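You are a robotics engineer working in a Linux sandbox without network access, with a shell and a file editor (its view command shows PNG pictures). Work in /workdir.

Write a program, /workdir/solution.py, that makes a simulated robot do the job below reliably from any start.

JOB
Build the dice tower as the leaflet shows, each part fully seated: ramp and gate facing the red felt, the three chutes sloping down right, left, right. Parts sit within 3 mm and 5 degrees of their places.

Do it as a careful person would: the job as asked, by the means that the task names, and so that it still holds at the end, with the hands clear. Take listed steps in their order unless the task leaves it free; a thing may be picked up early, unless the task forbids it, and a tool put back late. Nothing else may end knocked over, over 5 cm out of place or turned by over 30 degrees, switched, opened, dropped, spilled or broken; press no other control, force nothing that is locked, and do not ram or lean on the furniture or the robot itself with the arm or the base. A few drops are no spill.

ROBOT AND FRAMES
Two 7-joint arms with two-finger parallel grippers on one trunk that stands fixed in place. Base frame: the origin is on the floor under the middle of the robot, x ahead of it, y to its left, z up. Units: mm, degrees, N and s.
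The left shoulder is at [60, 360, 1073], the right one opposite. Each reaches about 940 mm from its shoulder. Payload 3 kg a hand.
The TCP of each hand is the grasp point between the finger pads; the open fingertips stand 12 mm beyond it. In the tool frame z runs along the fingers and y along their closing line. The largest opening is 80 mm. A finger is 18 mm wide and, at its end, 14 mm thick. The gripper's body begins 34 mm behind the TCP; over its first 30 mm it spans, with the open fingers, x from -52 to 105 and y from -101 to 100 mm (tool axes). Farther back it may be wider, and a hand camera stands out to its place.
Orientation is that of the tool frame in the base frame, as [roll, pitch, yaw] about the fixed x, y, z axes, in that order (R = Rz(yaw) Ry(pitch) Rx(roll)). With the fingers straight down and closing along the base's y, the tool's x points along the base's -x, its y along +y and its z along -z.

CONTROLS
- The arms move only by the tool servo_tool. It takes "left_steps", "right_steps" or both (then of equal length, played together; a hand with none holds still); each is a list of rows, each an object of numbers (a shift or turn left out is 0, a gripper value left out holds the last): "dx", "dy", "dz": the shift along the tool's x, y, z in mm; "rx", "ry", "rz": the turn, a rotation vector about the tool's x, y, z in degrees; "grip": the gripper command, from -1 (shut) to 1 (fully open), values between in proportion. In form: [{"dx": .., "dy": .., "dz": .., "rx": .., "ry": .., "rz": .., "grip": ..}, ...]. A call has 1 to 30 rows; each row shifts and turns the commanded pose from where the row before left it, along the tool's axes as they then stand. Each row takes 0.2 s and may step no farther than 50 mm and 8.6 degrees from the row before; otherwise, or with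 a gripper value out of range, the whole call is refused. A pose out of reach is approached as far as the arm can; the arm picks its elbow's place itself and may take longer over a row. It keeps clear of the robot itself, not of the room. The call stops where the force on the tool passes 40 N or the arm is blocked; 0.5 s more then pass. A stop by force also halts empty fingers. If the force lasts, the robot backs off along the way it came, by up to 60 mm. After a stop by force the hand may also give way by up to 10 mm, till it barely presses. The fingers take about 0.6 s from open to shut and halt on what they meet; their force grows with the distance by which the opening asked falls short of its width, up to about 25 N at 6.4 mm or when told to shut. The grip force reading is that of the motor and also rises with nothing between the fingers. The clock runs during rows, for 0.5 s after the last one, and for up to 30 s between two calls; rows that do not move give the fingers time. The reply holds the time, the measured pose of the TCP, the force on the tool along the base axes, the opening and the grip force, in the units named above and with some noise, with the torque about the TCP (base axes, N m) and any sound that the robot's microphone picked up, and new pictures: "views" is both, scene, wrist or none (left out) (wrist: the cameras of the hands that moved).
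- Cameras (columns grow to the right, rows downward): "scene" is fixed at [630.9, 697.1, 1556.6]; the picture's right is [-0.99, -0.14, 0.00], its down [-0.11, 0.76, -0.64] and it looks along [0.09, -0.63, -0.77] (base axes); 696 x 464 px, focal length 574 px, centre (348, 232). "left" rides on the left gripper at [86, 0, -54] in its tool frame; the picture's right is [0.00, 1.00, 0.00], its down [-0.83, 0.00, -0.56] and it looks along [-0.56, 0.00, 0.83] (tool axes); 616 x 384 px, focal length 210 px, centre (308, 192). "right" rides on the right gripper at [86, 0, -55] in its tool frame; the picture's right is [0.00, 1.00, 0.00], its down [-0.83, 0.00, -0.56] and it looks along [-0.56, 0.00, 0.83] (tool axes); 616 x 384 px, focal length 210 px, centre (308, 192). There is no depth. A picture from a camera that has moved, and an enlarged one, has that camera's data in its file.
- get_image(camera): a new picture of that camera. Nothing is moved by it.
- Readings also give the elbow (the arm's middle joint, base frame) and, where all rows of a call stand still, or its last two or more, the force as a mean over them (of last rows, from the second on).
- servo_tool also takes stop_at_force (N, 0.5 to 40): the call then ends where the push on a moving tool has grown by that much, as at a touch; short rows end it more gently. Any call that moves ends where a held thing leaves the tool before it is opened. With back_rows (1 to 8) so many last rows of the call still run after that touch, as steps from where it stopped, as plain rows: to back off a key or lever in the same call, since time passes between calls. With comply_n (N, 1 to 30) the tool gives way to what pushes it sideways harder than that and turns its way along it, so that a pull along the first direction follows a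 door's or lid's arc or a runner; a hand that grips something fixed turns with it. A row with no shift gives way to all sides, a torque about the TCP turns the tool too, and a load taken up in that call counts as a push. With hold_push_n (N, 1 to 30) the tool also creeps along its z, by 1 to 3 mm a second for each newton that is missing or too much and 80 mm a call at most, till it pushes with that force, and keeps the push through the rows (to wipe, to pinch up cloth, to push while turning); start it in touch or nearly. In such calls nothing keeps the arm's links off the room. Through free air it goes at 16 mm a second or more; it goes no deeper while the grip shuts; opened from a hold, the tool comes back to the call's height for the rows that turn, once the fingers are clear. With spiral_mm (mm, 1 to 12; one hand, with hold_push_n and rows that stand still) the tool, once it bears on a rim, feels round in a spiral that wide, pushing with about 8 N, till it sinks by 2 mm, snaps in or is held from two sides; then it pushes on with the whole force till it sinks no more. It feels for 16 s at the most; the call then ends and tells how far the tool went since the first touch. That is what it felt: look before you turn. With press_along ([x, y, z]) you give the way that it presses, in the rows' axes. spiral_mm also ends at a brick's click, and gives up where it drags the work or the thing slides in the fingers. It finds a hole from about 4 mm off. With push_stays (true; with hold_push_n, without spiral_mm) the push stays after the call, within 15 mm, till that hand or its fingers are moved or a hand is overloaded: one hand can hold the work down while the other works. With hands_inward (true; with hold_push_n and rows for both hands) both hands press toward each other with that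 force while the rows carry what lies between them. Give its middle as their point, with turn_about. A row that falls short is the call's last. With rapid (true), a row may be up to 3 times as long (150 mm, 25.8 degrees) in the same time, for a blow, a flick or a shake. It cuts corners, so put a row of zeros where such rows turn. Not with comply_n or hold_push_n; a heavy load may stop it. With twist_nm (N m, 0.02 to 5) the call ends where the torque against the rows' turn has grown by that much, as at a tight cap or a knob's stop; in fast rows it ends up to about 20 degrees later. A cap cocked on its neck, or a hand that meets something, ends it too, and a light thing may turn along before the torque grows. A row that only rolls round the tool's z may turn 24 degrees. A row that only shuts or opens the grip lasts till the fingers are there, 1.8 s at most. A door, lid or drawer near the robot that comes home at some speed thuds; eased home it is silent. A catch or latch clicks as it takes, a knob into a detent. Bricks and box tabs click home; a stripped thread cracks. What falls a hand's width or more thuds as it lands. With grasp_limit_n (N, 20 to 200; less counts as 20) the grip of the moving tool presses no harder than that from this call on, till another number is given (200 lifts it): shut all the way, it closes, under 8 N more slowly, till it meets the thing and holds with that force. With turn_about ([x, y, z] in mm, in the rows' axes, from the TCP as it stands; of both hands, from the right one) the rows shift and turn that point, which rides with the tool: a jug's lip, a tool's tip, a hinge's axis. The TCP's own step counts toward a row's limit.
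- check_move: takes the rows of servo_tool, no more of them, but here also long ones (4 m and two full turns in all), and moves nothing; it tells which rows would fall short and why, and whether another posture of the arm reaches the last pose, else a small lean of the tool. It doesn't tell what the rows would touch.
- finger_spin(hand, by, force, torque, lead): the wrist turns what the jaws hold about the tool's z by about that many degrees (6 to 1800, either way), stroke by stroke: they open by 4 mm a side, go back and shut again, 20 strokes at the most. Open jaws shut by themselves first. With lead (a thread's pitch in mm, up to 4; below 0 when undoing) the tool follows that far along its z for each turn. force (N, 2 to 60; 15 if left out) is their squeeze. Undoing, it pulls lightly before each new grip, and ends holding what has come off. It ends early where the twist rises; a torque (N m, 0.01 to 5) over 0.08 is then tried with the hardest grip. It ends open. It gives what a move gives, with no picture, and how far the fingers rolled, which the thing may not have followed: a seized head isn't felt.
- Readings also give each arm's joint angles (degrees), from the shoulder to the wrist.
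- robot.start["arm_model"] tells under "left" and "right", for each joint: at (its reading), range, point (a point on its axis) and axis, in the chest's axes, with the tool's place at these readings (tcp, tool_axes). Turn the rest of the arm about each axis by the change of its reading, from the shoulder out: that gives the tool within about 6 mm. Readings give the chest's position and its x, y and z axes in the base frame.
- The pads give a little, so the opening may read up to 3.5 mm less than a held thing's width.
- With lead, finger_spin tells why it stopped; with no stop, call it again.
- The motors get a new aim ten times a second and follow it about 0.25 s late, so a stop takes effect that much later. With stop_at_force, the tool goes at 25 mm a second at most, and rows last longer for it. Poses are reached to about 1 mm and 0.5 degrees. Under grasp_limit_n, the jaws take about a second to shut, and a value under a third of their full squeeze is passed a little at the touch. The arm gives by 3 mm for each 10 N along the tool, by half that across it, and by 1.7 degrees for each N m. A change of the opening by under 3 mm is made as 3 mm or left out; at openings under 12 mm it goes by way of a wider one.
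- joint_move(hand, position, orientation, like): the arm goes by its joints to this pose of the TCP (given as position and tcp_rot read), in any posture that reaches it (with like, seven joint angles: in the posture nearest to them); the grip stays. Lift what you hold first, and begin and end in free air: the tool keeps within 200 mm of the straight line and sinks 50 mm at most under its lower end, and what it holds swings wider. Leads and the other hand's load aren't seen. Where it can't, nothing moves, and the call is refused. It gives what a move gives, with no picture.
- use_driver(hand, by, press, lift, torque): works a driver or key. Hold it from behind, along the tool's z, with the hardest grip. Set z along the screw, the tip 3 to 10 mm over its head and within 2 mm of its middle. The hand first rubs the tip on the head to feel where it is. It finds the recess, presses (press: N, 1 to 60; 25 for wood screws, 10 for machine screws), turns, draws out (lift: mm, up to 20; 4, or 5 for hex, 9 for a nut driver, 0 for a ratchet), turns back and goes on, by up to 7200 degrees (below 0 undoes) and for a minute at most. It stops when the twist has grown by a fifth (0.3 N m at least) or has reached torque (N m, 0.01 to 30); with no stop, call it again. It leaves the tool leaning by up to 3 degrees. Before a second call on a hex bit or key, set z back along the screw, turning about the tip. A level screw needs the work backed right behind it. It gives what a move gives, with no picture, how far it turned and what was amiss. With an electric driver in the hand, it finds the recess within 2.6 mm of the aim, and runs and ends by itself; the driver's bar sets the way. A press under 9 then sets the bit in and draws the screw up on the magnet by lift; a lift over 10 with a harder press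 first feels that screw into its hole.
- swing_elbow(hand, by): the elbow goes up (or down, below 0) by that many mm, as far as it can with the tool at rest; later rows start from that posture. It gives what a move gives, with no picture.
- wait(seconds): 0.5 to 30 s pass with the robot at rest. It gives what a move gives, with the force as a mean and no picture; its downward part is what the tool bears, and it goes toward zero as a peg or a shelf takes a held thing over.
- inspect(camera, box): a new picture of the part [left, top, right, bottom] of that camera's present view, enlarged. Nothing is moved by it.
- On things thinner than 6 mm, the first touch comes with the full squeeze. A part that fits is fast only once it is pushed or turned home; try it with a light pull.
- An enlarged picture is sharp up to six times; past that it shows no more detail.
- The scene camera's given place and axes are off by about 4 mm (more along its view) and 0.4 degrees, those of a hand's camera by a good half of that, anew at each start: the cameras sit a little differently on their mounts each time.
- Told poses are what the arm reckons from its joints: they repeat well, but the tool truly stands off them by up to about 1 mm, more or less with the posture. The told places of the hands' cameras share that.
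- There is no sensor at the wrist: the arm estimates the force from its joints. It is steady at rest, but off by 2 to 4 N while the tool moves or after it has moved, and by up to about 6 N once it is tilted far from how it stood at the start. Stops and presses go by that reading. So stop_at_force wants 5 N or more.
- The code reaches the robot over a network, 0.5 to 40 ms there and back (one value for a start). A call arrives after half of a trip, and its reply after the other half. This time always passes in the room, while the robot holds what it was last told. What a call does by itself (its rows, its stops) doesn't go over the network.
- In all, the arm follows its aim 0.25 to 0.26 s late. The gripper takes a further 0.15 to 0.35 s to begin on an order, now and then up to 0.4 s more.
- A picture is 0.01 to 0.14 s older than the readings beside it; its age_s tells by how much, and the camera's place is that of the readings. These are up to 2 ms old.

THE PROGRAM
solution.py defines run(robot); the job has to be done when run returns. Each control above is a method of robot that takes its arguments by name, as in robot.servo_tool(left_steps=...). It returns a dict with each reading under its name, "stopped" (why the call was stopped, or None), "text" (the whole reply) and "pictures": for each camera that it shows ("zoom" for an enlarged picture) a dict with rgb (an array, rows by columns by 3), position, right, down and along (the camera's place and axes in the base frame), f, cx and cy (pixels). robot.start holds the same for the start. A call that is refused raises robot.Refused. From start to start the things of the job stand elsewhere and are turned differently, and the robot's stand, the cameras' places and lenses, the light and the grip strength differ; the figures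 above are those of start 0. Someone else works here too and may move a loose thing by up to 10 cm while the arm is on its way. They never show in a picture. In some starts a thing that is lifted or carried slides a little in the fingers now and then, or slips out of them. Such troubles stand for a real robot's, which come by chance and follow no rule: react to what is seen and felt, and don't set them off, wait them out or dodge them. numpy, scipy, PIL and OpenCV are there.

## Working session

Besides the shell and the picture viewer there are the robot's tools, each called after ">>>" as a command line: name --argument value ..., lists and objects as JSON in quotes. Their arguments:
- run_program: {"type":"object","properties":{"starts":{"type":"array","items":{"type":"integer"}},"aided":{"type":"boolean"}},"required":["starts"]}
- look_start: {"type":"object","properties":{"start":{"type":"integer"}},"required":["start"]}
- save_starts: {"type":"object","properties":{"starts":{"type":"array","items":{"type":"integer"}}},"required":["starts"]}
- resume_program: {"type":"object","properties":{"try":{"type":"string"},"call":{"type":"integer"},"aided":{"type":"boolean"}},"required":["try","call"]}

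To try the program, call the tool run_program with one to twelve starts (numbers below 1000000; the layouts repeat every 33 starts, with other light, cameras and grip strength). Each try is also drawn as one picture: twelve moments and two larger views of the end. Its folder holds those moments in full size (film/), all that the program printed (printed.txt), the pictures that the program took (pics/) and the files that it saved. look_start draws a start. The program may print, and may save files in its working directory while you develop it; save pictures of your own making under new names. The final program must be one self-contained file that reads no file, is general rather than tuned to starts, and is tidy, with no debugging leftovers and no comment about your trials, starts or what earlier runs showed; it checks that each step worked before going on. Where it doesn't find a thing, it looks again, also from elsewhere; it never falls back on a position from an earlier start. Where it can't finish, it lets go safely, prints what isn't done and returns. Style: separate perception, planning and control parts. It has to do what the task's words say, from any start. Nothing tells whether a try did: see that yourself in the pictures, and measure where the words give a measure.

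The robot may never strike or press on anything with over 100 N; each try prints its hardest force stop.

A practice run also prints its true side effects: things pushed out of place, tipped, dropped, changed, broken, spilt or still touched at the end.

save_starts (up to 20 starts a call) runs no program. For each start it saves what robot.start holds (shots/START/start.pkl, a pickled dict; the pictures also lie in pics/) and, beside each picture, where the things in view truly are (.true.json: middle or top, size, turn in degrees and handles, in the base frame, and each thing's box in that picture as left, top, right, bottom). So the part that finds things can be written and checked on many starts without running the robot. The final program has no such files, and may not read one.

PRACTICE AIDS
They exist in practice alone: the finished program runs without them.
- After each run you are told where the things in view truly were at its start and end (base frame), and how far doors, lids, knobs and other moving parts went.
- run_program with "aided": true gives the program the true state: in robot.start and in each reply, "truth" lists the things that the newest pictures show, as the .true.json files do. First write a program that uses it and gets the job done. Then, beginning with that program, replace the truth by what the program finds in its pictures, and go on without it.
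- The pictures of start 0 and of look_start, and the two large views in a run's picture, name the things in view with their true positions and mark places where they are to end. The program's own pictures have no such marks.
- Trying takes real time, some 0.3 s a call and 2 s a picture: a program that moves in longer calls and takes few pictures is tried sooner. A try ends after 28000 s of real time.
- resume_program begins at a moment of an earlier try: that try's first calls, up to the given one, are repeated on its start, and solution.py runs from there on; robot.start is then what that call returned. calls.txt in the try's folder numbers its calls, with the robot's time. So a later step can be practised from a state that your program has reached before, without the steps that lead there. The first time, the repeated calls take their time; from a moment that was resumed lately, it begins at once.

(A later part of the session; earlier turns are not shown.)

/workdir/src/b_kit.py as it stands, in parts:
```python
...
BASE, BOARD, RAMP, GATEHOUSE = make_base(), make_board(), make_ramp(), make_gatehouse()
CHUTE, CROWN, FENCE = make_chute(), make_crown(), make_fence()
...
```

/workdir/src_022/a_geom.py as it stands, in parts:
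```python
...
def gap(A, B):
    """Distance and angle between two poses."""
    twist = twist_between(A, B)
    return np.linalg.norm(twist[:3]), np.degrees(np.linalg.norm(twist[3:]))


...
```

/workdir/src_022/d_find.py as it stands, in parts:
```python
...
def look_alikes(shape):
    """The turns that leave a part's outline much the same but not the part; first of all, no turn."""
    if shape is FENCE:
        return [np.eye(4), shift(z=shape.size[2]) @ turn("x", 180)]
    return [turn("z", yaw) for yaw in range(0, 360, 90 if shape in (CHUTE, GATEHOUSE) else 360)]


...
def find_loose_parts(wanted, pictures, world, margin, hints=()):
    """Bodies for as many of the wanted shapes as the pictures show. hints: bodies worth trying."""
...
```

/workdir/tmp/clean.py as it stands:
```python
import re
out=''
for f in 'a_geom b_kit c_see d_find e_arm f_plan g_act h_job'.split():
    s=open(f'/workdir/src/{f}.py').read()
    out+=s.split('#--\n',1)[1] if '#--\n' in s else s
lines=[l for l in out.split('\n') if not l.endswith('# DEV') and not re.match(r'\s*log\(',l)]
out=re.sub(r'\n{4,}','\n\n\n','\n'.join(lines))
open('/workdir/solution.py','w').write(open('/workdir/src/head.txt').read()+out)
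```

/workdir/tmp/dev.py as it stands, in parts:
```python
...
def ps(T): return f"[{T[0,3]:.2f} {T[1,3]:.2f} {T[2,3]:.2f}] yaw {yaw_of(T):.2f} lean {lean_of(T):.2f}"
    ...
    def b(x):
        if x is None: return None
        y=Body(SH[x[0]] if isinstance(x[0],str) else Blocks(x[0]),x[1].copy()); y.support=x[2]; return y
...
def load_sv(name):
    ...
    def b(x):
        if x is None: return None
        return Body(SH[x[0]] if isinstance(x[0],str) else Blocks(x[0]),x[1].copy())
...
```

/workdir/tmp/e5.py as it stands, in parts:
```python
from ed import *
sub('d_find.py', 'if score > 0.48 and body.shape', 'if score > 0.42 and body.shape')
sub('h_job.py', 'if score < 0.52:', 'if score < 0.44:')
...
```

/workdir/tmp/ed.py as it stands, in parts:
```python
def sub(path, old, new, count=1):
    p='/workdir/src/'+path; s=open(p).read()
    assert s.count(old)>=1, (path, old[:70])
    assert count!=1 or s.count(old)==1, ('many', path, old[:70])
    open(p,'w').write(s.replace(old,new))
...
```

```bash
cd /workdir; cat src/e_arm.py src/f_plan.py
```

```text
from d_find import *
#--


# ======================================================================================
# Planning: what an arm can reach
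# ======================================================================================

HANDS, FULL_OPENING = ("left", "right"), 80.0
FINGERS_DOWN = pose(np.diag([-1.0, 1.0, -1.0]))
UPPER_ARM, FOREARM, WRIST_ASIDE, WRIST_BACK = 326.6, 392.8, 88.0, 207.0
WRIST_BULGE = 80.0  # how far the wrist's housing stands out along its axis, toward the other arm
UNDER_LINK = 58 * np.array([turn("z", yaw)[:3, :3] @ (np.sin(slant), 0, -np.cos(slant))
                            for slant, count in ((0, 1), (0.5, 6), (1.1, 10)) for yaw in np.arange(count) * 360 / count])


def tool_pose(position, yaw=0.0, pitch=0.0):
    """Fingers down with the camera looking along yaw; a pitch below 0 points them that way too."""
    return shift(*position) @ turn("z", yaw) @ turn("y", pitch) @ FINGERS_DOWN


def swing_and_spin(tool):
    """The tool's lean from straight down, as a rotation vector, and its yaw without that lean."""
    axis = np.cross(-UP, tool[:3, 2])
    swing = unit(axis) * np.arctan2(np.linalg.norm(axis), -tool[2, 2])
    upright = Rotation.from_rotvec(-swing).as_matrix() @ tool[:3, :3] @ FINGERS_DOWN[:3, :3]
    return swing, yaw_of(upright)


def dot(first, second):
    return (first * second).sum(-1, keepdims=True)


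class Posture:
    """How an arm stands, elbow up, with its tool at a pose or at each of several."""

    def __init__(self, shoulder, side, tool):
        fingers = tool[..., :3, 2]
        self.knuckle = tool[..., :3, 3] - WRIST_BACK * fingers
        forearm = unit(unit(self.knuckle - shoulder) - 0.5 * UP)
        for _ in range(4):
            outward = unit(forearm - fingers * dot(forearm, fingers))
            self.wrist = self.knuckle - WRIST_ASIDE * outward
            stretch = np.linalg.norm(self.wrist - shoulder, axis=-1, keepdims=True)
            line = (self.wrist - shoulder) / stretch
            above = unit(UP - line * line[..., 2:])
            dip = np.arccos(np.minimum((FOREARM ** 2 + stretch ** 2 - UPPER_ARM ** 2) / (2 * FOREARM * stretch), 1))
            self.elbow = self.wrist - FOREARM * (np.cos(dip) * line - np.sin(dip) * above)
            forearm = np.cos(dip + 0.21) * line - np.sin(dip + 0.21) * above
        self.stretch, self.inward = stretch[..., 0], side * np.cross(fingers, outward)
        self.bend = np.degrees(np.arccos(dot(forearm, fingers)[..., 0].clip(-1, 1)))
        roll = np.arctan2(-dot(outward, tool[..., :3, 1]), -dot(outward, tool[..., :3, 0]))[..., 0]
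        self.roll = wrap(side * np.degrees(roll) + 45)
        self.flipped = dot(outward, unit(self.knuckle - shoulder))[..., 0] < 0.1

    @property
    def strain(self):
        """0 in an easy posture, 1 at the limits of the arm's length or of a wrist joint."""
        return np.max([2.0 * self.flipped, (self.stretch - 660) / 48, (np.abs(self.roll) - 120) / 30,
                       (40 - self.bend) / 20, (self.bend - 115) / 30], axis=0)

    def underside(self):
        """Points under the wrist's links."""
        centres = [self.knuckle] + [self.wrist + up * unit(self.elbow - self.wrist) + share * WRIST_BULGE * self.inward
                                    for up, share in ((0, 0), (0, 0.6), (0, 1.1), (70, 0), (70, 1))]
        return np.concatenate([centre[..., None, :] + UNDER_LINK for centre in centres], -2)


def swept(first, last, spin):
    """Closely spaced poses from first to last, with the tool spinning by so many degrees on the way."""
    (swing0, spin0), (swing1, _) = swing_and_spin(first), swing_and_spin(last)
    turning = np.hypot(spin, np.degrees(np.linalg.norm(swing1 - swing0)))
    shares = np.linspace(0, 1, int(max(gap(first, last)[0] / 8, turning / 3)) + 2)
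    return np.array([pose(Rotation.from_rotvec(swing0 + share * (swing1 - swing0)).as_matrix(),
                          first[:3, 3] + share * (last[:3, 3] - first[:3, 3]))
                     @ turn("z", spin0 + share * spin) @ FINGERS_DOWN for share in shares])


class Reach:
    """What one arm can reach."""

    def __init__(self, start, hand):
        chest = pose(np.array(start["chest axes"]).T, start["chest position"])
        self.shoulder = apply(chest, start["arm_model"][hand]["point"][0])
        self.side = 1 if hand == "left" else -1

    def posture(self, tool):
        return Posture(self.shoulder, self.side, tool)

    def spins(self, first, last):
        """The two ways to spin the tool from one pose to another; first that which seems to suit the wrist."""
        short = wrap(swing_and_spin(last)[1] - swing_and_spin(first)[1])
        rolled = self.side * (self.posture(last).roll - self.posture(first).roll)
        return sorted((short, short - np.copysign(360, short)), key=lambda spin: abs(spin - rolled))

    def viewpoint(self, lens, yaw, pitch):
        """Tool pose that puts the camera there, or as near to it as the arm goes with ease."""
        tool = tool_pose(lens, yaw, pitch) @ shift(*-LENS[:3, 3])
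        back = unit((self.shoulder - lens) * [1, 1, 0])
        while self.posture(tool).stretch > 685:
            tool = shift(*5 * back) @ tool
        return tool
from e_arm import *
#--


# ======================================================================================
# Planning: room for the hand
# ======================================================================================

FINGER_MARGIN, PALM_MARGIN, TRAVEL_MARGIN = (1, 1.0), (7, 3.5), (14, 13.0)  # sideways and upward
FINGER_SLACK = 4.5  # the least gap on each side of a part when the fingers stand open round it
SAG = 20.0  # how far a carried part can slide down and still hang in the fingers


def wireframe(boxes, spacing):
    """Points along the edges of boxes and down the middle of their fronts."""
    points = []
    for xs, ys, zs in boxes:
        x, y, z = (np.linspace(low, high, int((high - low) / spacing) + 2) for low, high in (xs, ys, zs))
        points += [box(x, ys, zs), box(xs, y, zs), box(xs, ys, z), box([np.mean(xs)], y, zs[1:])]
    return np.unique(np.vstack(points), axis=0)


FINGER_POINTS, PALM_POINTS = wireframe(FINGER, 5), wireframe(PALM, 16)


def carried(tools, points):
    """Points of the tool frame, in the base frame for each of the tool's poses."""
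    return points @ np.swapaxes(tools[:, :3, :3], 1, 2) + tools[:, None, :3, 3]


def finger_points(tools, openings):
    sideways = np.asarray(openings, float)[..., None, None] / 2 * tools[:, None, :3, 1]
    return np.concatenate([carried(tools, FINGER_POINTS * [1, side, 1]) + side * sideways for side in (-1, 1)], 1)


def grip_room(relief, tools, widths, slack):
    """The hand's headroom when it comes in with that slack at each side of a part and closes on it."""
    rooms = [relief.headroom(finger_points(tools, widths), FINGER_MARGIN)]
    for poses in (tools, drawn_out(tools, 25)):
        rooms += [relief.headroom(finger_points(poses, widths + 2 * slack), FINGER_MARGIN),
                  relief.headroom(carried(poses, PALM_POINTS), PALM_MARGIN)]
    return np.min(rooms, 0)


def roomy_opening(relief, tool, width):
    """An opening that leaves about as much room inside the fingers as outside."""
    slacks = np.arange(FINGER_SLACK, 20, 1.5)
    room = grip_room(relief, np.array([tool] * len(slacks)), np.full(len(slacks), width), slacks)
    free = slacks[np.cumprod(room >= min(room[0], 0)).sum() - 1]
    return min(width + 2 * np.clip(free / 2 + 1, FINGER_SLACK, 10), FULL_OPENING)


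def travel_room(relief, reach, tools, opening, load):
    points = [finger_points(tools, opening), carried(tools, PALM_POINTS), carried(tools, load) - SAG * UP,
              reach.posture(tools).underside()]
    return relief.headroom(np.concatenate(points, 1), TRAVEL_MARGIN)


def ways_over(relief, reach, first, last, opening, load):
    """For each way to spin the tool, the legs of the lowest way between two poses that clears everything."""
    for spin in reach.spins(first, last):
        tools = swept(first, last, spin)
        raises = np.maximum(-travel_room(relief, reach, tools, opening, load), 0)
        corners = [0]
        while corners[-1] < len(tools) - 1:
            ahead = raises[corners[-1] + 1:] - raises[corners[-1]]
            slopes = ahead / np.arange(1, len(ahead) + 1)
            corners.append(corners[-1] + 1 + np.flatnonzero(slopes > slopes.max() - 0.02)[-1])
        tools[:, 2, 3] += np.interp(np.arange(len(tools)), corners, raises[corners])
        legs = [tools[begin + 1:end + 1] for begin, end in zip(corners, corners[1:])]
        yield [tools[0]] * int(raises[0] > 0) + legs + [last] * int(raises[-1] > 0)


def clear_of(relief, reach, tool, opening):
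    """The tool's pose, raised as far as the empty hand needs to travel there."""
    return shift(z=max(-travel_room(relief, reach, tool[None], opening, np.zeros((0, 3)))[0], 0)) @ tool


def slab(middle, half, top):
    return Body(Blocks([box((-half, half), (-half, half), (top - 1, top))]), shift(*middle[:2]))


def travel_relief(world, *without):
    """The relief, with a layer as high as the loose parts all over: one of them may have been moved."""
    tops = [body.top for body in besides(world.loose, *without) if body.top < world.board.top + 90]
    layer = slab(world.board.middle, 450, max(tops + [world.board.top + SLOT_TOP]) - 5)
    return Relief(world.board, world.things(*without) + [layer])


def survey_relief(world):
    """The relief when no part's place is certain."""
    layers = [slab(world.board.middle, 450, world.board.top + 80)]
    layers += [slab(body.middle, 140, body.top + 45) for body in world.built]
    return Relief(world.board, besides([world.leaflet]) + layers)


# ======================================================================================
# Planning: grasps, and routes of one or more transfers
# ======================================================================================

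TRANSFER_COST, AWKWARD = 7.0, 8.0
FIRST_SPOTS, ALL_SPOTS = slice(3), slice(None)
# Ever wider searches for stops on a route: (any way up, which spots, transfers that are bearable without it).
SEARCHES = [(False, FIRST_SPOTS, 2.4), (True, FIRST_SPOTS, 5), (True, ALL_SPOTS, 9)]
NEAR_BARRED = np.c_[np.full((3, 3), 0.13), (16, 16, 90)]  # poses this close to a barred one are barred with it


class Grasps:
    """Every way to hold a shape: the tool's poses in its frame, with their widths and costs."""

    def __init__(self, shape):
        turns = np.array([turn("y", angle) @ shift(z=-PAD_MIDDLE)
                          for angle in np.arange(0, 360, 2.5 if shape is FENCE else 10)])
        found = []
        for axis, point, width, cost in shape.pinches:
            fingers = -np.eye(3)[2 if axis < 2 else 1]
            for closing in (np.eye(3)[axis], -np.eye(3)[axis]):
                for grasp in pose(np.c_[np.cross(closing, fingers), closing, fingers], point) @ turns:
                    if apply(inverse(grasp), shape.corners)[:, 2].min() > PALM[0][2][1] + 3:
                        found.append((grasp, width, cost))
        self.poses, self.widths, self.costs = (np.array(column) for column in zip(*found))


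class Transfer:
    """One arm takes a part that lies at `source` with a grasp and sets it down at `target`."""

    def __init__(self, hand, grasp, width, source, target):
        self.hand, self.grasp, self.width, self.source, self.target = hand, grasp, width, source, target
        self.final = False  # whether the target is the part's place in the tower


class Planner:
    """Chooses which part to move next, with which arm and grasp, and where to."""

    def __init__(self, start, world):
        self.world = world
        self.reaches = {hand: Reach(start, hand) for hand in HANDS}
        self.grasps = {shape: Grasps(shape) for shape in {step.shape for step in LEAFLET_STEPS}}
        self.barred = []  # (hand, tool pose) that turned out to be out of reach, blocked or blind

    def next_transfer(self):
        """A body and its next transfer: to its place or nearer to that, or out of the way. None if there is none."""
        world = self.world
        step, *later = LEAFLET_STEPS[len(world.built):]
        added = Body(step.shape, world.place(step))
        finished = [added] + [Body(other.shape, world.place(other)) for other in later if other.shape is not FENCE]
        choices = [body for body in world.loose if body.shape is step.shape]
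        routes = {body: self.route(body, added.pose, world.things(body)) for body in choices}
        for body in world.loose:
            if Relief(world.board, [body]).headroom(apply(added.pose, step.shape.feet)) < -1:  # it lies in the way
                transfer = body in routes and routes[body][1] or self.route_aside(body, finished)
                return (body, transfer) if transfer else None
        if all(transfer is None for _, transfer in routes.values()):
            return self._unblocking(choices, added.pose, finished)
        chosen = min(choices, key=lambda body: routes[body][0] - min(self.pick_cost(body, finished), 2 * AWKWARD))
        for body in world.loose:
            if body is not chosen and self.pick_cost(body, [added], chosen) > AWKWARD + 1:
                transfer = self.pick_cost(body, [], chosen) < AWKWARD + 1 and self.route_aside(body, finished)
                if transfer:
                    return body, transfer
        return chosen, routes[chosen][1]

    def _unblocking(self, choices, goal, finished):
        """A neighbour to move aside so that one of the choices gets a route."""
        for body, other in itertools.product(choices, self.world.loose):
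            near = min(np.linalg.norm(other.middle[:2] - point[:2]) for point in (body.middle, goal[:3, 3])) < 130
            if other is not body and near and self.route(body, goal, self.world.things(body, other))[1]:
                transfer = self.route_aside(other, finished)
                if transfer:
                    return other, transfer
        return None

    def hold_costs(self, relief, tools, widths):
        """For each hand and tool pose, how awkward it is to close or open the fingers there."""
        costs = np.full((len(HANDS), len(tools)), np.inf)
        lean = np.degrees(np.arccos(np.clip(-tools[:, 2, 2], -1, 1)))
        index = np.flatnonzero((lean < 67) & (np.abs(tools[:, 2, 1]) < 0.55))
        index = index[relief.headroom(carried(tools[index], PALM_POINTS[::5]), PALM_MARGIN) > 0]
        for row, hand in enumerate(HANDS):
            posture = self.reaches[hand].posture(tools[index])
            fine = (posture.strain < 1) & (relief.headroom(posture.underside(), TRAVEL_MARGIN) > 0)
            costs[row, index[fine]] = 4 * posture.strain[fine] ** 2
            for barred in (tool for barred_hand, tool in self.barred if barred_hand == hand):
                costs[row, (np.abs(tools - barred)[:, :3] < NEAR_BARRED).all((1, 2))] = np.inf
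        index = np.flatnonzero(np.isfinite(costs.min(0)))
        room = grip_room(relief, tools[index], widths[index], FINGER_SLACK)
        cramped = relief.headroom(carried(tools[index], PALM_POINTS), TRAVEL_MARGIN) < 0
        tightness = np.where(room < 0, np.inf, 2 * np.exp(-np.abs(room)))
        costs[:, index] += tightness + 1.5 * cramped + (lean[index] / 22) ** 1.5
        return costs

    def _priced(self, shape, poses, relief):
        grasps = self.grasps[shape]
        return [(where, self.hold_costs(relief, where @ grasps.poses, grasps.widths) + grasps.costs / 2)
                for where in poses]

    def pick_cost(self, body, added, *gone):
        """How awkward it would be to take the body once those are added and those are gone."""
        relief = Relief(self.world.board, self.world.things(body, *gone) + added, body)
        return self._priced(body.shape, [body.pose], relief)[0][1].min()

    def free_spots(self, relief, radius):
        """Places on the board, apart from each other; first those with room round them and in easy reach."""
        board = self.world.board
        places = level_grid(board.middle, 280, 8, board.top).reshape(-1, 3)
        room = ndimage.distance_transform_edt(relief.heights < board.top + 1)[relief.cells(places)]
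        near, far = np.sort([np.hypot(*(places - reach.shoulder).T[:2]) for reach in self.reaches.values()], 0)
        overhang = (self.world.beyond(places) + radius).clip(0)
        worth = np.minimum(room, 85) - 0.25 * (far - 740).clip(0) - (near - 760).clip(0) - 2 * overhang
        worth[(room < radius + 6) | (overhang > radius / 2)] = -np.inf
        spots = []
        while len(spots) < 9 and np.isfinite(worth.max()):
            spots.append(places[worth.argmax()])
            worth[np.linalg.norm(places - spots[-1], axis=1) < 70] = -np.inf
        return spots

    def stops(self, shape, relief, any_way_up, spots=FIRST_SPOTS):
        """Poses at which a part can be set down on the board: upright or, if allowed, on a side that is steady."""
        rests = [rest for rest in shape.rests() if rest[2, 2] > 0.9]
        if any_way_up:
            rests += [rest for rest in shape.rests(30 if shape is FENCE else 9.5) if rest[2, 2] <= 0.9]
        return [shift(*spot) @ turn("z", yaw) @ rest for spot in self.free_spots(relief, shape.radius)[spots]
                for rest in rests for yaw in range(0, 360, 30)]

    def route(self, body, goal, others):
        """The cost of the best route that brings the body to the goal, and its first transfer."""
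        shape, board = body.shape, self.world.board
        if any(body.bears(other) for other in others if other in self.world.loose):
            return np.inf, None
        sources = self._priced(shape, [body.pose @ twin for twin in shape.twins], Relief(board, others, body))
        goals = self._priced(shape, [goal @ twin for twin in shape.twins], Relief(board, others, Body(shape, goal)))
        cost, transfer = self._cheapest(shape, sources, [], goals)
        if all(np.isfinite([costs.min() for _, costs in ends]).any() for ends in (sources, goals)):
            relief = Relief(board, others)
            for any_way_up, spots, bearable in SEARCHES:
                if cost > bearable * TRANSFER_COST:
                    stops = self._priced(shape, self.stops(shape, relief, any_way_up, spots), relief)
                    cost, transfer = self._cheapest(shape, sources, stops, goals)
        if transfer:
            transfer.final = any(transfer.target is where for where, _ in goals)
        return cost, transfer

    def route_aside(self, body, finished):
        """A transfer to a spot from which the body can be taken however high the tower has grown."""
        others, board = self.world.things(body), self.world.board
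        relief = Relief(board, others + finished + [body])
        sources = self._priced(body.shape, [body.pose], Relief(board, others, body))
        for spots in (FIRST_SPOTS, ALL_SPOTS):
            stops = self._priced(body.shape, self.stops(body.shape, relief, body.pose[2, 2] < 0.8, spots), relief)
            transfer = self._cheapest(body.shape, sources, [], stops)[1]
            if transfer:
                return transfer
        return None

    def _cheapest(self, shape, sources, stops, goals):
        """Dijkstra's search over poses of a part; two are linked by a grasp that works at both."""
        grasps, nodes = self.grasps[shape], sources + stops + goals
        holds = np.array([costs.ravel() for _, costs in nodes], np.float32)
        spent = np.r_[np.zeros(len(sources)), np.full(len(stops + goals), np.inf)]
        firsts, done = [None] * len(nodes), np.zeros(len(nodes), bool)
        while True:
            here = np.where(done, np.inf, spent).argmin()
            if done[here] or np.isinf(spent[here]):
                return np.inf, None
            if here >= len(sources + stops):
                return spent[here], firsts[here]
            done[here] = True
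            links = holds + holds[here]
            for there in np.flatnonzero(spent[here] + TRANSFER_COST + links.min(1) < spent):
                spent[there] = spent[here] + TRANSFER_COST + links[there].min()
                row, grasp = divmod(links[there].argmin(), len(grasps.poses))
                firsts[there] = firsts[here] or Transfer(HANDS[row], grasps.poses[grasp], grasps.widths[grasp],
                                                         nodes[here][0], nodes[there][0])

    def resting_place(self, body, hand, grasp, width):
        """The easiest pose at which a hand can set down the part that it holds; failing all, as it hangs."""
        relief = Relief(self.world.board, self.world.things(body))
        places = self.free_spots(relief, body.shape.radius)[FIRST_SPOTS] or [body.middle]
        hanging = [shift(*(place - body.middle)) @ body.pose for place in places]
        hanging = [shift(z=-relief.headroom(apply(where, body.shape.feet))) @ where for where in hanging]
        stops = np.array(hanging + self.stops(body.shape, relief, True))
        costs = self.hold_costs(relief, stops @ grasp, np.full(len(stops), width))[HANDS.index(hand)]
        return stops[np.argmin(costs + 3 * (stops[:, 2, 2] < 0.9) + 20 * (np.arange(len(stops)) < len(hanging)))]
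```

```bash
cd /workdir; cat src/g_act.py src/z_dev.py; cat tmp/p5.py tmp/v6.py; ls tmp/sv | head -80
```

```text
from f_plan import *
#--


# ======================================================================================
# Control: one arm
# ======================================================================================

class Trouble(Exception):
    """Something is not as the robot believed: it has to look round again."""


class Arm:
    """An arm with its gripper and camera, and the part that it holds."""

    MOST_ROWS = 30

    def __init__(self, robot, hand):
        self.robot, self.hand, self.reading = robot, hand, robot.start
        self.reach, self.camera = Reach(robot.start, hand), Camera()
        self.view = Picture(robot.start["pictures"][hand], self.camera, self.tool, self.opening)
        self.held, self.grasp, self.width = None, None, 0.0

    @property
    def tool(self):
        rotation = Rotation.from_euler("xyz", self.reading[self.hand + "_tcp_rot"], degrees=True)
        return pose(rotation.as_matrix(), self.reading[self.hand + "_position"])

    @property
    def opening(self):
        return float(self.reading[self.hand + "_grip_width"])

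    @property
    def joints(self):
        return np.array(self.reading[self.hand + "_joint angles"])

    @property
    def load(self):
        """Points of the held part, in the tool frame."""
        return apply(inverse(self.grasp), self.held.shape.feet) if self.held else np.zeros((0, 3))

    def _rows(self, legs, step, step_turn, pause):
        """Rows along the legs of a way, with so many rows of rest after each."""
        rows, here = [], self.tool
        for leg in legs:
            for target in evenly(joined([here, leg]), step, step_turn):
                change, here = inverse(here) @ target, target
                values = np.r_[change[:3, 3], Rotation.from_matrix(change[:3, :3]).as_rotvec(degrees=True)]
                rows.append(dict(zip(("dx", "dy", "dz", "rx", "ry", "rz"), values.tolist())))
            rows += [{"dx": 0.0}] * pause
        return rows

    def _play(self, rows, **options):
        self.reading = self.robot.servo_tool(**{self.hand + "_steps": rows}, **options)
        if self.held:
            self.held.pose = self.tool @ inverse(self.grasp)

    def can_follow(self, legs):
        """Whether the arm says that it can follow the legs. Nothing moves."""
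        for step in (40, 70, 120, 250):
            rows = self._rows(legs, step, step / 4, 0)
            if len(rows) <= self.MOST_ROWS:
                break
        try:
            reply = self.robot.check_move(**{self.hand + "_steps": rows})
        except self.robot.Refused:
            return False
        if "every row is in reach" not in reply["text"]: log("  check_move", len(rows), reply["text"][:260])  # DEV
        return "every row is in reach" in reply["text"]

    def follow(self, legs, step, **options):
        """Moves along the legs, so many mm a row. Returns whether nothing stopped it."""
        rows = self._rows(legs, step, 7.5, 1) + [{"dx": 0.0}]
        for part in np.array_split(rows, -(-len(rows) // self.MOST_ROWS)):
            self._play(list(part), **options)
            if self.reading["stopped"]:
                break
        log("   move", self.hand[0], len(rows), twist_between(np.reshape(legs[-1], (-1, 4, 4))[-1], self.tool) * [1, 1, 1, 57.3, 57.3, 57.3], (self.reading["stopped"] or "")[:90], np.array(self.reading[self.hand + "_force"]), self.opening, np.round(self.reading[self.hand + "_joint angles"]).astype(int))
        if self.held and self.reading["stopped"]:
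            self.reading = self.robot.wait(seconds=1)
        if self.held and self.opening < self.width / 2:
            self.held = None
            raise Trouble("a part slipped out of the fingers")
        return not self.reading["stopped"]

    def raise_elbow(self):
        """The elbow wanders as the arm works; the planning counts on it being up."""
        if abs(self.joints[2]) > 25:
            before = self.joints  # DEV
            self.reading = self.robot.swing_elbow(hand=self.hand, by=300)
            log("   elbow", before.round(), self.joints.round(), self.reading["stopped"] or "")

    def unwind(self, tool):
        """Goes by the joints to that pose, in the kind of posture that the arm started in."""
        before = self.joints  # DEV
        orientation = Rotation.from_matrix(tool[:3, :3]).as_euler("xyz", degrees=True)
        self.reading = self.robot.joint_move(hand=self.hand, position=tool[:3, 3].tolist(),
                                             orientation=orientation.tolist(),
                                             like=self.robot.start[self.hand + "_joint angles"])
        log("   unwind", before.round(), self.joints.round(), self.reading["stopped"] or "")

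    def open(self, opening):
        self.held = None
        if abs(opening - self.opening) > 1.5:
            self._play([{"grip": float(np.clip(2 * opening / FULL_OPENING - 1, -1, 1))}])

    def close_on(self, body, width):
        """Shuts the fingers; returns whether they stand as wide as the part should be."""
        self._play([{"grip": -1.0}])
        log("   shut", self.opening, self.reading[self.hand + "_grasp_force"], self.reading["stopped"] or "")
        if -min(7.5, width / 2) < self.opening - width < 2.5:
            self.held, self.grasp, self.width = body, inverse(body.pose) @ self.tool, width
        return self.held is body

    def look(self, point=None, radius=None):
        """A picture of the whole view, or an enlarged one of a ball round the point."""
        if point is None:
            reply, name = self.robot.get_image(camera=self.hand), self.hand
        else:
            view = self.view
            local = apply(inverse(self.tool @ LENS), point)
            slant = np.linalg.norm(local) / max(local[2], 30) ** 2
            half = view.size / 2 * np.clip(2 * radius * view.focal * slant / view.size[1], 1 / 6, 1)
            middle = np.clip(local[:2] / max(local[2], 30) * view.focal + view.centre, half, view.size - half)
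            reply = self.robot.inspect(camera=self.hand, box=np.r_[middle - half, middle + half].astype(int).tolist())
            name = "zoom"
        return Picture(reply["pictures"][name], self.camera, self.tool, self.opening)
#--


import pickle, time, traceback
_run, _init = run, Job.__init__
_JOB = []
def _keep(self, robot):
    _JOB[:] = [self]; _init(self, robot)
Job.__init__ = _keep
def _snap():
    j = _JOB[0]; w = j.world
    b = lambda x: None if x is None else (getattr(x.shape, "name", None) or x.shape.blocks, x.pose.copy(), x.support)
    return dict(board=b(w.board), base=b(w.base), leaflet=b(w.leaflet), built=[b(x) for x in w.built], loose=[b(x) for x in w.loose],
                arms={h: dict(tool=a.tool, opening=a.opening, grasp=a.grasp, width=a.width, held=w.loose.index(a.held) if a.held in w.loose else None,
                              mount=a.camera.mount.copy(), cast=a.camera.cast.copy(), table=a.camera.table.copy()) for h, a in j.arms.items()})
class _Rec:
    def __init__(self, robot):
        self._r, self.start, self.Refused, self.calls, self.snaps = robot, robot.start, robot.Refused, [], {}
    def __getattr__(self, name):
        def call(**k):
            try: r = getattr(self._r, name)(**k)
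            except self.Refused as e:
                LOG.append(f"REFUSED {name} {e}"); raise
            if r.get("pictures"): self.snaps[len(self.calls)] = _snap(); LOG.append(f"    #{len(self.calls)} {name}")
            if r.get("truth"): LOG.append("    #truth " + str([(t["name"], t.get("middle"), t.get("turn")) for t in r["truth"]])[:1500])
            for key in r:
                if "sound" in key or "hear" in key: LOG.append(f"  SOUND {key} {r[key]}")
            self.calls.append((name, k, r))
            return r
        return call
def run(robot):
    rec = _Rec(robot); t0 = time.process_time()
    try: _run(rec)
    except Exception: LOG.append(traceback.format_exc()); print(traceback.format_exc()[-700:])
    LOG.append(f"cpu {time.process_time() - t0:.0f}")
    open("log.txt", "w").write("\n".join(LOG) + "\n")
    pickle.dump((robot.start, rec.calls, rec.snaps), open("calls.pkl", "wb"))
from dev import *
from d_find import *
for name in sys.argv[1:]:
    w,P,truth=load_sv(name); w.loose=[]
    found=find_loose_parts([RAMP,CHUTE,CHUTE,CHUTE],P,w,120)
    print(name,[ps(b.pose) for b in found if b.shape is RAMP])
    for sc,b in sorted(CANDS,key=lambda c:-c[0]):
        if b.shape is RAMP and sc>.45: print('  %.2f'%sc,b.middle.round(),'yaw %.0f lean %.0f'%(yaw_of(b.pose),lean_of(b.pose)),np.round(match_score([b],P,w.tower),2),round(float(cover_score(b,P,w.tower)),2))
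from dev import *
from d_find import *
import os
NM={'dice ramp':RAMP,'gatehouse':GATEHOUSE,'dice chute':CHUTE,'tower storey':STOREY,'tower crown':CROWN,'dice fence':FENCE}
EXTRA={'016_start54':[(STOREY,(927,241,758))],'016_start49':[(STOREY,(609,352,767))]}
names=sorted(x[:-4] for x in os.listdir('sv'))
if len(sys.argv)>2: names=[n for n in names if any(a in n for a in sys.argv[2:])]
if sys.argv[1]!='a': names=names[int(sys.argv[1])::2]
for name in names:
    w,P,truth=load_sv(name); old=w.loose; w.loose=[]
    steps=LEAFLET_STEPS[len(w.built):]; t=time.time()
    found=find_loose_parts([s.shape for s in steps],P,w,120)
    ref=[(NM[x['name']],np.array(x['centre'])) for x in truth] if truth else [(b.shape,b.middle) for b in old]
    for s,p in EXTRA.get(name[:11],[]):
        if not truth and not any(np.linalg.norm(p-q)<9 for _,q in ref): ref.append((s,np.array(p)))
    miss=[(s.name,p.round()) for s,p in ref if not any(b.shape is s and np.linalg.norm(b.middle-p)<4 for b in found)]
    extra=[(b.shape.name,b.middle.round()) for b in found if not any(b.shape is s and np.linalg.norm(b.middle-p)<4 for s,p in ref)]
    def parts(b): return (round(match_score([b],P,w.tower)[0],2),round(float(cover_score(b,P,w.tower)),2))
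    grey=[(sc,b) for sc,b in CANDS if b.shape.colour=='grey']
    true=[max([(sc,b) for sc,b in grey if b.shape is s and np.linalg.norm(b.middle-p)<4] or [(0,None)],key=lambda x:x[0]) for s,p in ref if s.colour=='grey']
    false=sorted([(sc,b) for sc,b in grey if all(np.linalg.norm(b.middle-p)>35 for s,p in ref)],key=lambda x:-x[0])[:1]
    print(name[4:],'%.0fs'%(time.time()-t),len(grey),'T',*[parts(b) if b else None for sc,b in true],'F',*[parts(b) for sc,b in false],'MISS' if miss else '',*miss,'EXTRA' if extra else '',*extra,flush=True)
014_start0_0.pkl
014_start0_1.pkl
014_start1_0.pkl
014_start1_1.pkl
014_start1_2.pkl
014_start1_3.pkl
014_start1_4.pkl
014_start1_5.pkl
014_start23_0.pkl
014_start23_1.pkl
014_start25_0.pkl
014_start25_1.pkl
014_start31_0.pkl
014_start31_1.pkl
014_start31_2.pkl
014_start31_3.pkl
015_start35_0.pkl
015_start35_1.pkl
015_start37_0.pkl
015_start38_0.pkl
015_start39_0.pkl
015_start40_0.pkl
015_start40_1.pkl
015_start41_0.pkl
015_start42_0.pkl
015_start43_0.pkl
015_start43_1.pkl
015_start43_2.pkl
015_start43_3.pkl
016_start45_0.pkl
016_start46_0.pkl
016_start47_0.pkl
016_start47_1.pkl
016_start48_0.pkl
016_start48_1.pkl
016_start49_0.pkl
016_start49_1.pkl
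016_start49_2.pkl
016_start50_0.pkl
016_start51_0.pkl
016_start52_0.pkl
016_start52_1.pkl
016_start52_2.pkl
016_start53_0.pkl
016_start53_1.pkl
016_start53_2.pkl
016_start54_0.pkl
016_start54_1.pkl
016_start54_2.pkl
016_start54_3.pkl
016_start54_4.pkl
016_start54_5.pkl
017_start55_0.pkl
017_start55_1.pkl
017_start57_0.pkl
017_start57_1.pkl
017_start59_0.pkl
017_start59_1.pkl
017_start59_2.pkl
017_start60_0.pkl
017_start61_0.pkl
017_start62_0.pkl
017_start62_1.pkl
017_start63_0.pkl
017_start65_0.pkl
021_start90_0.pkl
021_start90_1.pkl
022_start100_0.pkl
022_start100_1.pkl
022_start100_2.pkl
022_start100_3.pkl
022_start100_4.pkl
022_start100_5.pkl
022_start100_6.pkl
022_start101_0.pkl
022_start105_0.pkl
022_start105_1.pkl
022_start105_2.pkl
022_start107_0.pkl
022_start107_1.pkl
```

```bash
cd /workdir/tmp; time python p5.py 017_start57_0 017_start57_1 021_start90_0; cat dev.py | head -60
```

```text
017_start57_0 ['[574.52 162.04 762.44] yaw -160.89 lean 150.41']
  0.68 [570. 168. 749.] yaw -161 lean 150 [  0.57 529.82] 0.82
  0.54 [613. -62. 763.] yaw -88 lean 2 [3.7000e-01 7.2175e+02] 0.68
  0.54 [570. 166. 762.] yaw -130 lean 12 [3.5000e-01 5.0661e+02] 0.68
  0.53 [ 744. -170.  761.] yaw -86 lean 6 [3.6000e-01 9.5161e+02] 0.66
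  0.51 [613. -63. 762.] yaw 3 lean 3 [3.9000e-01 6.9237e+02] 0.58
  0.51 [570. 167. 762.] yaw -139 lean 15 [2.6000e-01 4.7766e+02] 0.71
  0.50 [570. 167. 761.] yaw -47 lean 15 [2.5000e-01 5.2173e+02] 0.7
  0.50 [ 756. -166.  772.] yaw -92 lean 96 [3.0000e-01 7.4481e+02] 0.69
  0.48 [621. -62. 770.] yaw -76 lean 86 [2.7000e-01 6.7779e+02] 0.7
  0.48 [624. -72. 773.] yaw 95 lean 88 [3.0000e-01 6.7881e+02] 0.66
  0.48 [559. 168. 759.] yaw -89 lean 7 [2.1000e-01 5.1182e+02] 0.71
  0.47 [730. 202. 780.] yaw -87 lean 83 [3.1000e-01 9.2127e+02] 0.62
  0.46 [629. -67. 772.] yaw 152 lean 80 [3.3000e-01 6.0765e+02] 0.58
  0.46 [722. 202. 761.] yaw -90 lean 7 [2.60000e-01 1.02341e+03] 0.62
  0.45 [ 764. -178.  765.] yaw 93 lean 14 [2.6000e-01 8.0727e+02] 0.6
017_start57_1 ['[574.12 165.79 746.55] yaw 49.33 lean 13.33']
  0.82 [570. 166. 762.] yaw 49 lean 13 [7.2000e-01 8.1991e+02] 0.88
  0.59 [ 749. -170.  760.] yaw 173 lean 12 [3.7000e-01 5.9866e+02] 0.76
  0.58 [571. 167. 764.] yaw 139 lean 12 [3.5000e-01 8.4695e+02] 0.77
  0.58 [571. 166. 762.] yaw 139 lean 17 [3.4000e-01 8.6117e+02] 0.78
  0.58 [564. 171. 768.] yaw -126 lean 77 [4.4000e-01 6.6664e+02] 0.7
  0.56 [ 734. -167.  767.] yaw -4 lean 18 [4.500e-01 5.177e+02] 0.64
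  0.56 [ 733. -166.  767.] yaw -93 lean 5 [3.5000e-01 5.6433e+02] 0.74
  0.55 [603. -61. 766.] yaw 4 lean 5 [  0.5  383.26] 0.55
  0.54 [602. -61. 766.] yaw 2 lean 7 [  0.49 393.64] 0.55
  0.54 [603. -61. 766.] yaw -0 lean 7 [  0.49 394.46] 0.54
  0.52 [566. 167. 762.] yaw -54 lean 13 [2.7000e-01 6.6547e+02] 0.74
  0.51 [ 747. -160.  767.] yaw 11 lean 108 [3.0000e-01 3.7364e+02] 0.72
  0.50 [595. -56. 776.] yaw -14 lean 89 [3.9000e-01 4.0984e+02] 0.61
  0.49 [724. 204. 765.] yaw -89 lean 2 [3.500e-01 1.117e+03] 0.6
  0.49 [594. -59. 774.] yaw -101 lean 90 [3.3000e-01 4.4914e+02] 0.65
  0.48 [563. 166. 756.] yaw -88 lean 5 [2.2000e-01 7.2133e+02] 0.7
  0.47 [732. 204. 778.] yaw -87 lean 88 [2.9000e-01 8.5108e+02] 0.65
  0.46 [ 761. -170.  769.] yaw -103 lean 96 [2.8000e-01 5.0797e+02] 0.64
  0.45 [745. 192. 764.] yaw 83 lean 8 [2.4000e-01 8.3971e+02] 0.62
021_start90_0 ['[573.76 165.21 746.02] yaw 49.23 lean 13.34']
  0.83 [570. 165. 762.] yaw 49 lean 13 [  0.74 522.96] 0.89
  0.55 [611. -61. 758.] yaw -90 lean 6 [3.4000e-01 6.7915e+02] 0.71
  0.54 [ 743. -170.  762.] yaw -86 lean 6 [3.9000e-01 9.4121e+02] 0.66
  0.53 [618. -73. 772.] yaw 95 lean 103 [3.5000e-01 5.5936e+02] 0.72
  0.52 [617. -61. 771.] yaw 97 lean 100 [3.0000e-01 5.3899e+02] 0.76
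  0.52 [564. 169. 767.] yaw -120 lean 80 [3.8000e-01 4.5234e+02] 0.65
  0.51 [568. 168. 762.] yaw -49 lean 9 [2.500e-01 4.513e+02] 0.72
  0.49 [573. 171. 762.] yaw 128 lean 12 [2.2000e-01 5.2493e+02] 0.73
  0.49 [610. -57. 769.] yaw -77 lean 99 [3.200e-01 4.432e+02] 0.68
  0.49 [613. -62. 766.] yaw 5 lean 5 [3.3000e-01 6.5458e+02] 0.6
  0.48 [ 749. -172.  768.] yaw 98 lean 95 [2.9000e-01 8.2876e+02] 0.66
  0.47 [ 754. -167.  773.] yaw -95 lean 93 [2.6000e-01 7.4129e+02] 0.67
  0.46 [724. 203. 764.] yaw -91 lean 3 [2.70000e-01 1.09676e+03] 0.6
import sys,glob,pickle,time
sys.path.insert(0,'/workdir/src')
from c_see import *
def overlay(bodies,pic,others=(),sc=1.,crop=None):
    im=cv2.resize(np.ascontiguousarray(pic.rgb[...,::-1]).astype(np.uint8),None,fx=sc,fy=sc,interpolation=cv2.INTER_CUBIC)
    for m in match_edges(bodies,[pic],others,.7):
        lk=agreement(m.offsets,m.strengths,np.maximum(.8*m.pixel,.35)).max(1)
        for p,l in zip(pic.project(m.points),lk): cv2.circle(im,tuple(np.round(((p+.5)*sc-.5)*16).astype(int)),12,(0,255,255) if l>.4 else (0,0,255),-1,cv2.LINE_AA,4)
    return im
def sheet(ims,cols=3,out='/workdir/tmp/m.png'):
    ims=list(ims)
    while len(ims)%cols: ims.append(ims[0]*0)
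    cv2.imwrite(out,np.vstack([np.hstack(ims[i:i+cols]) for i in range(0,len(ims),cols)]))
def ps(T): return f"[{T[0,3]:.2f} {T[1,3]:.2f} {T[2,3]:.2f}] yaw {yaw_of(T):.2f} lean {lean_of(T):.2f}"
def load(i):
    d=pickle.load(open(sorted(glob.glob(f'/workdir/runs/*_start{i}/survey.pkl'))[-1],'rb'))
    cams={c:Camera() for c in ('left','right','scene')}
    d['P0']=[Picture(d['start']['pictures'][c],cams[c]) for c in cams]
    d['wide']=[Picture(p,cams[p['hand']],p['tool'],80) for p in d['pics'] if p['tag']=='wide']
    d['zoom']=[Picture(p,cams[p['hand']],p['tool'],80) for p in d['pics'] if p['tag']=='base']
    d['cams']=cams
    return d
def crop(p,point,half=50,out=220,img=None):
    u=p.project(point); q=apply(inverse(p.pose),point); h=half*p.focal/q[2]
    M=np.array([[out/2/h,0,out/2-u[0]*out/2/h],[0,out/2/h,out/2-u[1]*out/2/h]])
    return cv2.warpAffine((p.rgb[...,::-1] if img is None else img).astype(np.uint8),M,(out,out),flags=cv2.INTER_CUBIC)

_cache={}
def rec(run):
    if run not in _cache:
        _cache.clear(); _cache[run]=pickle.load(open(glob.glob(f'/workdir/runs/{run}/calls.pkl')[0],'rb'))
    return _cache[run]
SH={s.name:s for s in (BASE,BOARD,RAMP,GATEHOUSE,CHUTE,STOREY,CROWN,FENCE)}
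def state(run,i):
    """world, picture, arm-dict as they were when picture i was taken"""
    st,calls,snaps=rec(run); s=snaps[i]
    def b(x):
        if x is None: return None
        y=Body(SH[x[0]] if isinstance(x[0],str) else Blocks(x[0]),x[1].copy()); y.support=x[2]; return y
    w=World(b(s['board'])); w.base=b(s['base']); w.leaflet=b(s['leaflet']); w.built=[b(x) for x in s['built']]; w.loose=[b(x) for x in s['loose']]
    a=s['arms'].get(calls[i][1]['camera'])
    if a: a=dict(a,held=None if a['held'] is None else w.loose[a['held']])
    return w,pic(run,i),a
def pic(run,i,like=None):
    st,calls,snaps=rec(run); h=calls[i][1]['camera']; c=Camera(); data=list(calls[i][2]['pictures'].values())[0]
    if h=='scene': return Picture(data,c)
    a=snaps[i]['arms'][h]; m=snaps[like or i]['arms'][h]; c.mount,c.cast,c.table=m['mount'],m['cast'],m['table']
    return Picture(data,c,a['tool'],a['opening'])
def unpack(d):
    c=Camera(); c.mount,c.cast,c.table=d['mount'],d['cast'],d['table']
    return Body(SH[d['name']],d['pose'].copy()),Picture(d['data'],c,d['tool'],d['opening']),[Body(SH[n],p) for n,p in d['tower']]
def load_sv(name):
    d=pickle.load(open(f'/workdir/tmp/sv/{name}.pkl','rb')); s=d['snap']
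    def b(x):
        if x is None: return None
        return Body(SH[x[0]] if isinstance(x[0],str) else Blocks(x[0]),x[1].copy())
    w=World(b(s['board'])); w.base=b(s['base']); w.leaflet=b(s['leaflet']); w.built=[b(x) for x in s['built']]; w.loose=[b(x) for x in s['loose']]
    cams={}
    for h,m in s['arms'].items():
        c=cams[h]=Camera(); c.mount,c.cast,c.table=m['mount'],m['cast'],m['table']
real	0m26.406s
user	0m26.674s
sys	0m0.629s
```

```bash
cd /workdir/tmp; cp -r ../src ../src_024; python - <<'E'
from ed import *
sub('d_find.py','90 if shape in (CHUTE, GATEHOUSE) else 360)','90 if shape.folds == 1 else 360)')
E
grep -n "folds == 1" ../src/d_find.py; python p5.py 017_start57_0 017_start57_1 021_start90_0 | grep -A3 start
```

```text
41:    return [turn("z", yaw) for yaw in range(0, 360, 90 if shape.folds == 1 else 360)]
017_start57_0 ['[573.99 165.48 746.26] yaw 49.29 lean 13.26']
  0.77 [570. 166. 762.] yaw 49 lean 13 [  0.73 585.14] 0.89
  0.68 [570. 168. 749.] yaw -160 lean 150 [  0.57 529.96] 0.82
  0.59 [570. 167. 761.] yaw 43 lean 15 [3.3000e-01 5.5515e+02] 0.81
--
017_start57_1 ['[574.12 165.79 746.55] yaw 49.33 lean 13.33']
  0.83 [570. 166. 762.] yaw 49 lean 13 [7.2000e-01 8.1991e+02] 0.88
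  0.75 [571. 167. 764.] yaw 49 lean 12 [5.7000e-01 8.2337e+02] 0.88
  0.66 [571. 166. 762.] yaw 49 lean 17 [4.4000e-01 7.8849e+02] 0.84
--
021_start90_0 ['[573.76 165.21 746.02] yaw 49.23 lean 13.34']
  0.86 [570. 165. 762.] yaw 49 lean 13 [  0.74 522.96] 0.89
  0.57 [568. 168. 762.] yaw 41 lean 9 [2.9000e-01 5.0516e+02] 0.81
  0.55 [611. -61. 758.] yaw -90 lean 6 [3.4000e-01 6.7915e+02] 0.71
```

```bash
cd /workdir/tmp; export OMP_NUM_THREADS=1 OPENBLAS_NUM_THREADS=1; (python v6.py 0 _0 > o1.txt 2>&1 &) ; timeout 560 python v6.py 1 _0 > o2.txt 2>&1; sleep 15; cat o1.txt o2.txt | grep -c . ; cat o1.txt o2.txt | grep -E "MISS|EXTRA|Error" | cut -c1-260
```

```text
37
```

```bash
cd /workdir/tmp; cat > v7.py <<'E'
from dev import *
from d_find import *
import os
names=sorted(x[:-4] for x in os.listdir('sv'))[int(sys.argv[1])::2]
for name in names:
    w,P,truth=load_sv(name); old=[b for b in w.loose if b.shape is RAMP]; w.loose=[]
    if w.built: continue
    found=[b for b in find_loose_parts([RAMP,CHUTE,CHUTE,CHUTE],P,w,120) if b.shape is RAMP]
    print(name,[np.round(gap(b.pose,o.pose),1).tolist() for b in found for o in old],[np.round(b.support[0]-b.support[1:].max(),2) for b in found],flush=True)
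E
export OMP_NUM_THREADS=1 OPENBLAS_NUM_THREADS=1; (python v7.py 0 > o1.txt 2>&1 &) ; timeout 560 python v7.py 1 > o2.txt 2>&1; sleep 10; sort o1.txt o2.txt | sed 's/np.float64//' | paste - - | cut -c1-200
```

```text
014_start0_0 [[0.0, 0.0]] [(0.3)]	014_start1_0 [[0.0, 0.0]] [(0.24)]
014_start1_1 [[0.0, 0.0]] [(0.28)]	014_start1_2 [[0.0, 0.0]] [(0.22)]
014_start1_3 [[0.0, 0.0]] [(0.24)]	014_start23_0 [[0.0, 0.0]] [(0.26)]
014_start25_0 [[0.3, 179.7]] [(0.19)]	014_start25_1 [[0.0, 0.0]] [(0.18)]
014_start31_0 [[0.0, 0.0]] [(0.26)]	015_start35_0 [[0.0, 0.0]] [(0.29)]
015_start37_0 [[0.0, 0.0]] [(0.29)]	015_start38_0 [[0.0, 0.0]] [(0.29)]
015_start39_0 [[0.0, 0.0]] [(0.25)]	015_start40_0 [[0.0, 0.0]] [(0.23)]
015_start41_0 [[0.0, 0.0]] [(0.27)]	015_start42_0 [[0.0, 0.0]] [(0.26)]
015_start43_0 [[0.0, 0.0]] [(0.25)]	016_start45_0 [[0.0, 0.0]] [(0.3)]
016_start46_0 [[0.0, 0.0]] [(0.27)]	016_start47_0 [[0.0, 0.0]] [(0.29)]
016_start48_0 [[0.0, 0.0]] [(0.31)]	016_start48_1 [[0.0, 0.0]] [(0.28)]
016_start49_0 [[0.0, 0.0]] [(0.25)]	016_start50_0 [[0.0, 0.0]] [(0.24)]
016_start51_0 [[0.0, 0.0]] [(0.25)]	016_start52_0 [[0.0, 0.0]] [(0.22)]
016_start53_0 [[0.0, 0.0]] [(0.29)]	016_start54_0 [[0.0, 0.0]] [(0.2)]
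017_start55_0 [[0.0, 0.0]] [(0.25)]	017_start57_0 [[16.5, 180.0]] [(0.25)]
017_start57_1 [[0.4, 0.7]] [(0.23)]	017_start59_0 [[0.0, 0.0]] [(0.27)]
017_start59_1 [[0.0, 0.0]] [(0.26)]	017_start60_0 [[0.0, 0.0]] [(0.14)]
017_start61_0 [[0.0, 0.0]] [(0.29)]	017_start62_0 [[0.0, 0.0]] [(0.3)]
017_start63_0 [[0.0, 0.0]] [(0.28)]	017_start65_0 [[0.0, 0.0]] [(0.3)]
021_start90_0 [[0.0, 0.0]] [(0.26)]	022_start100_0 [[0.0, 0.0]] [(0.23)]
022_start100_1 [[0.0, 0.0]] [(0.27)]	022_start100_2 [[0.0, 0.0]] [(0.29)]
022_start100_3 [[0.1, 0.4]] [(0.25)]	022_start100_4 [[0.4, 0.4]] [(0.3)]
022_start100_5 [[0.1, 0.5]] [(0.25)]	022_start100_6 [[0.2, 0.2]] [(0.31)]
022_start101_0 [[0.0, 0.0]] [(0.27)]	022_start105_0 [[0.0, 0.0]] [(0.25)]
022_start107_0 [[0.0, 0.0]] [(0.25)]	022_start109_0 [[0.0, 0.0]] [(0.24)]
```

```bash
cd /workdir/tmp; python - <<'E'
from dev import *
from d_find import *
for name in ('014_start25_0','014_start25_1'):
    w,P,truth=load_sv(name); old=[b for b in w.loose if b.shape is RAMP]; w.loose=[]
    found=[b for b in find_loose_parts([RAMP,CHUTE,CHUTE,CHUTE],P,w,120) if b.shape is RAMP]
    print(name,ps(found[0].pose),ps(old[0].pose),[x for x in truth or [] if 'ramp' in x['name']])
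E
python clean.py; cd ..; python -c "import solution"; awk 'length>120{print FILENAME": "FNR": "length}' solution.py; wc -l solution.py; python -m pyflakes solution.py 2>&1 | head; grep -n "DEV\|log(" solution.py
```

```text
014_start25_0 [598.62 261.99 746.55] yaw 74.24 lean 15.49 [598.75 261.96 746.29] yaw -105.59 lean 15.95 [{'name': 'dice ramp', 'centre': [594.0, 262.0, 763.0], 'size': [45.0, 45.0, 32.0], 'yaw': 75.0, 'tilt': 15, 'foot_top_z': [740.0, 785.0], 'box': [222, 143, 260, 179]}]
014_start25_1 [598.80 262.10 746.41] yaw 73.94 lean 15.92 [598.80 262.10 746.41] yaw 73.94 lean 15.92 []
solution.py: 1120: 121
1966 solution.py
python3.13: No module named pyflakes
479:MAT_CHROMA = np.array([-0.38, -0.16])  # log(red / green) and log(blue / green) in neutral light
554:        logs = np.log(cv2.GaussianBlur(self.rgb, (0, 0), 0.8) + 12)
```

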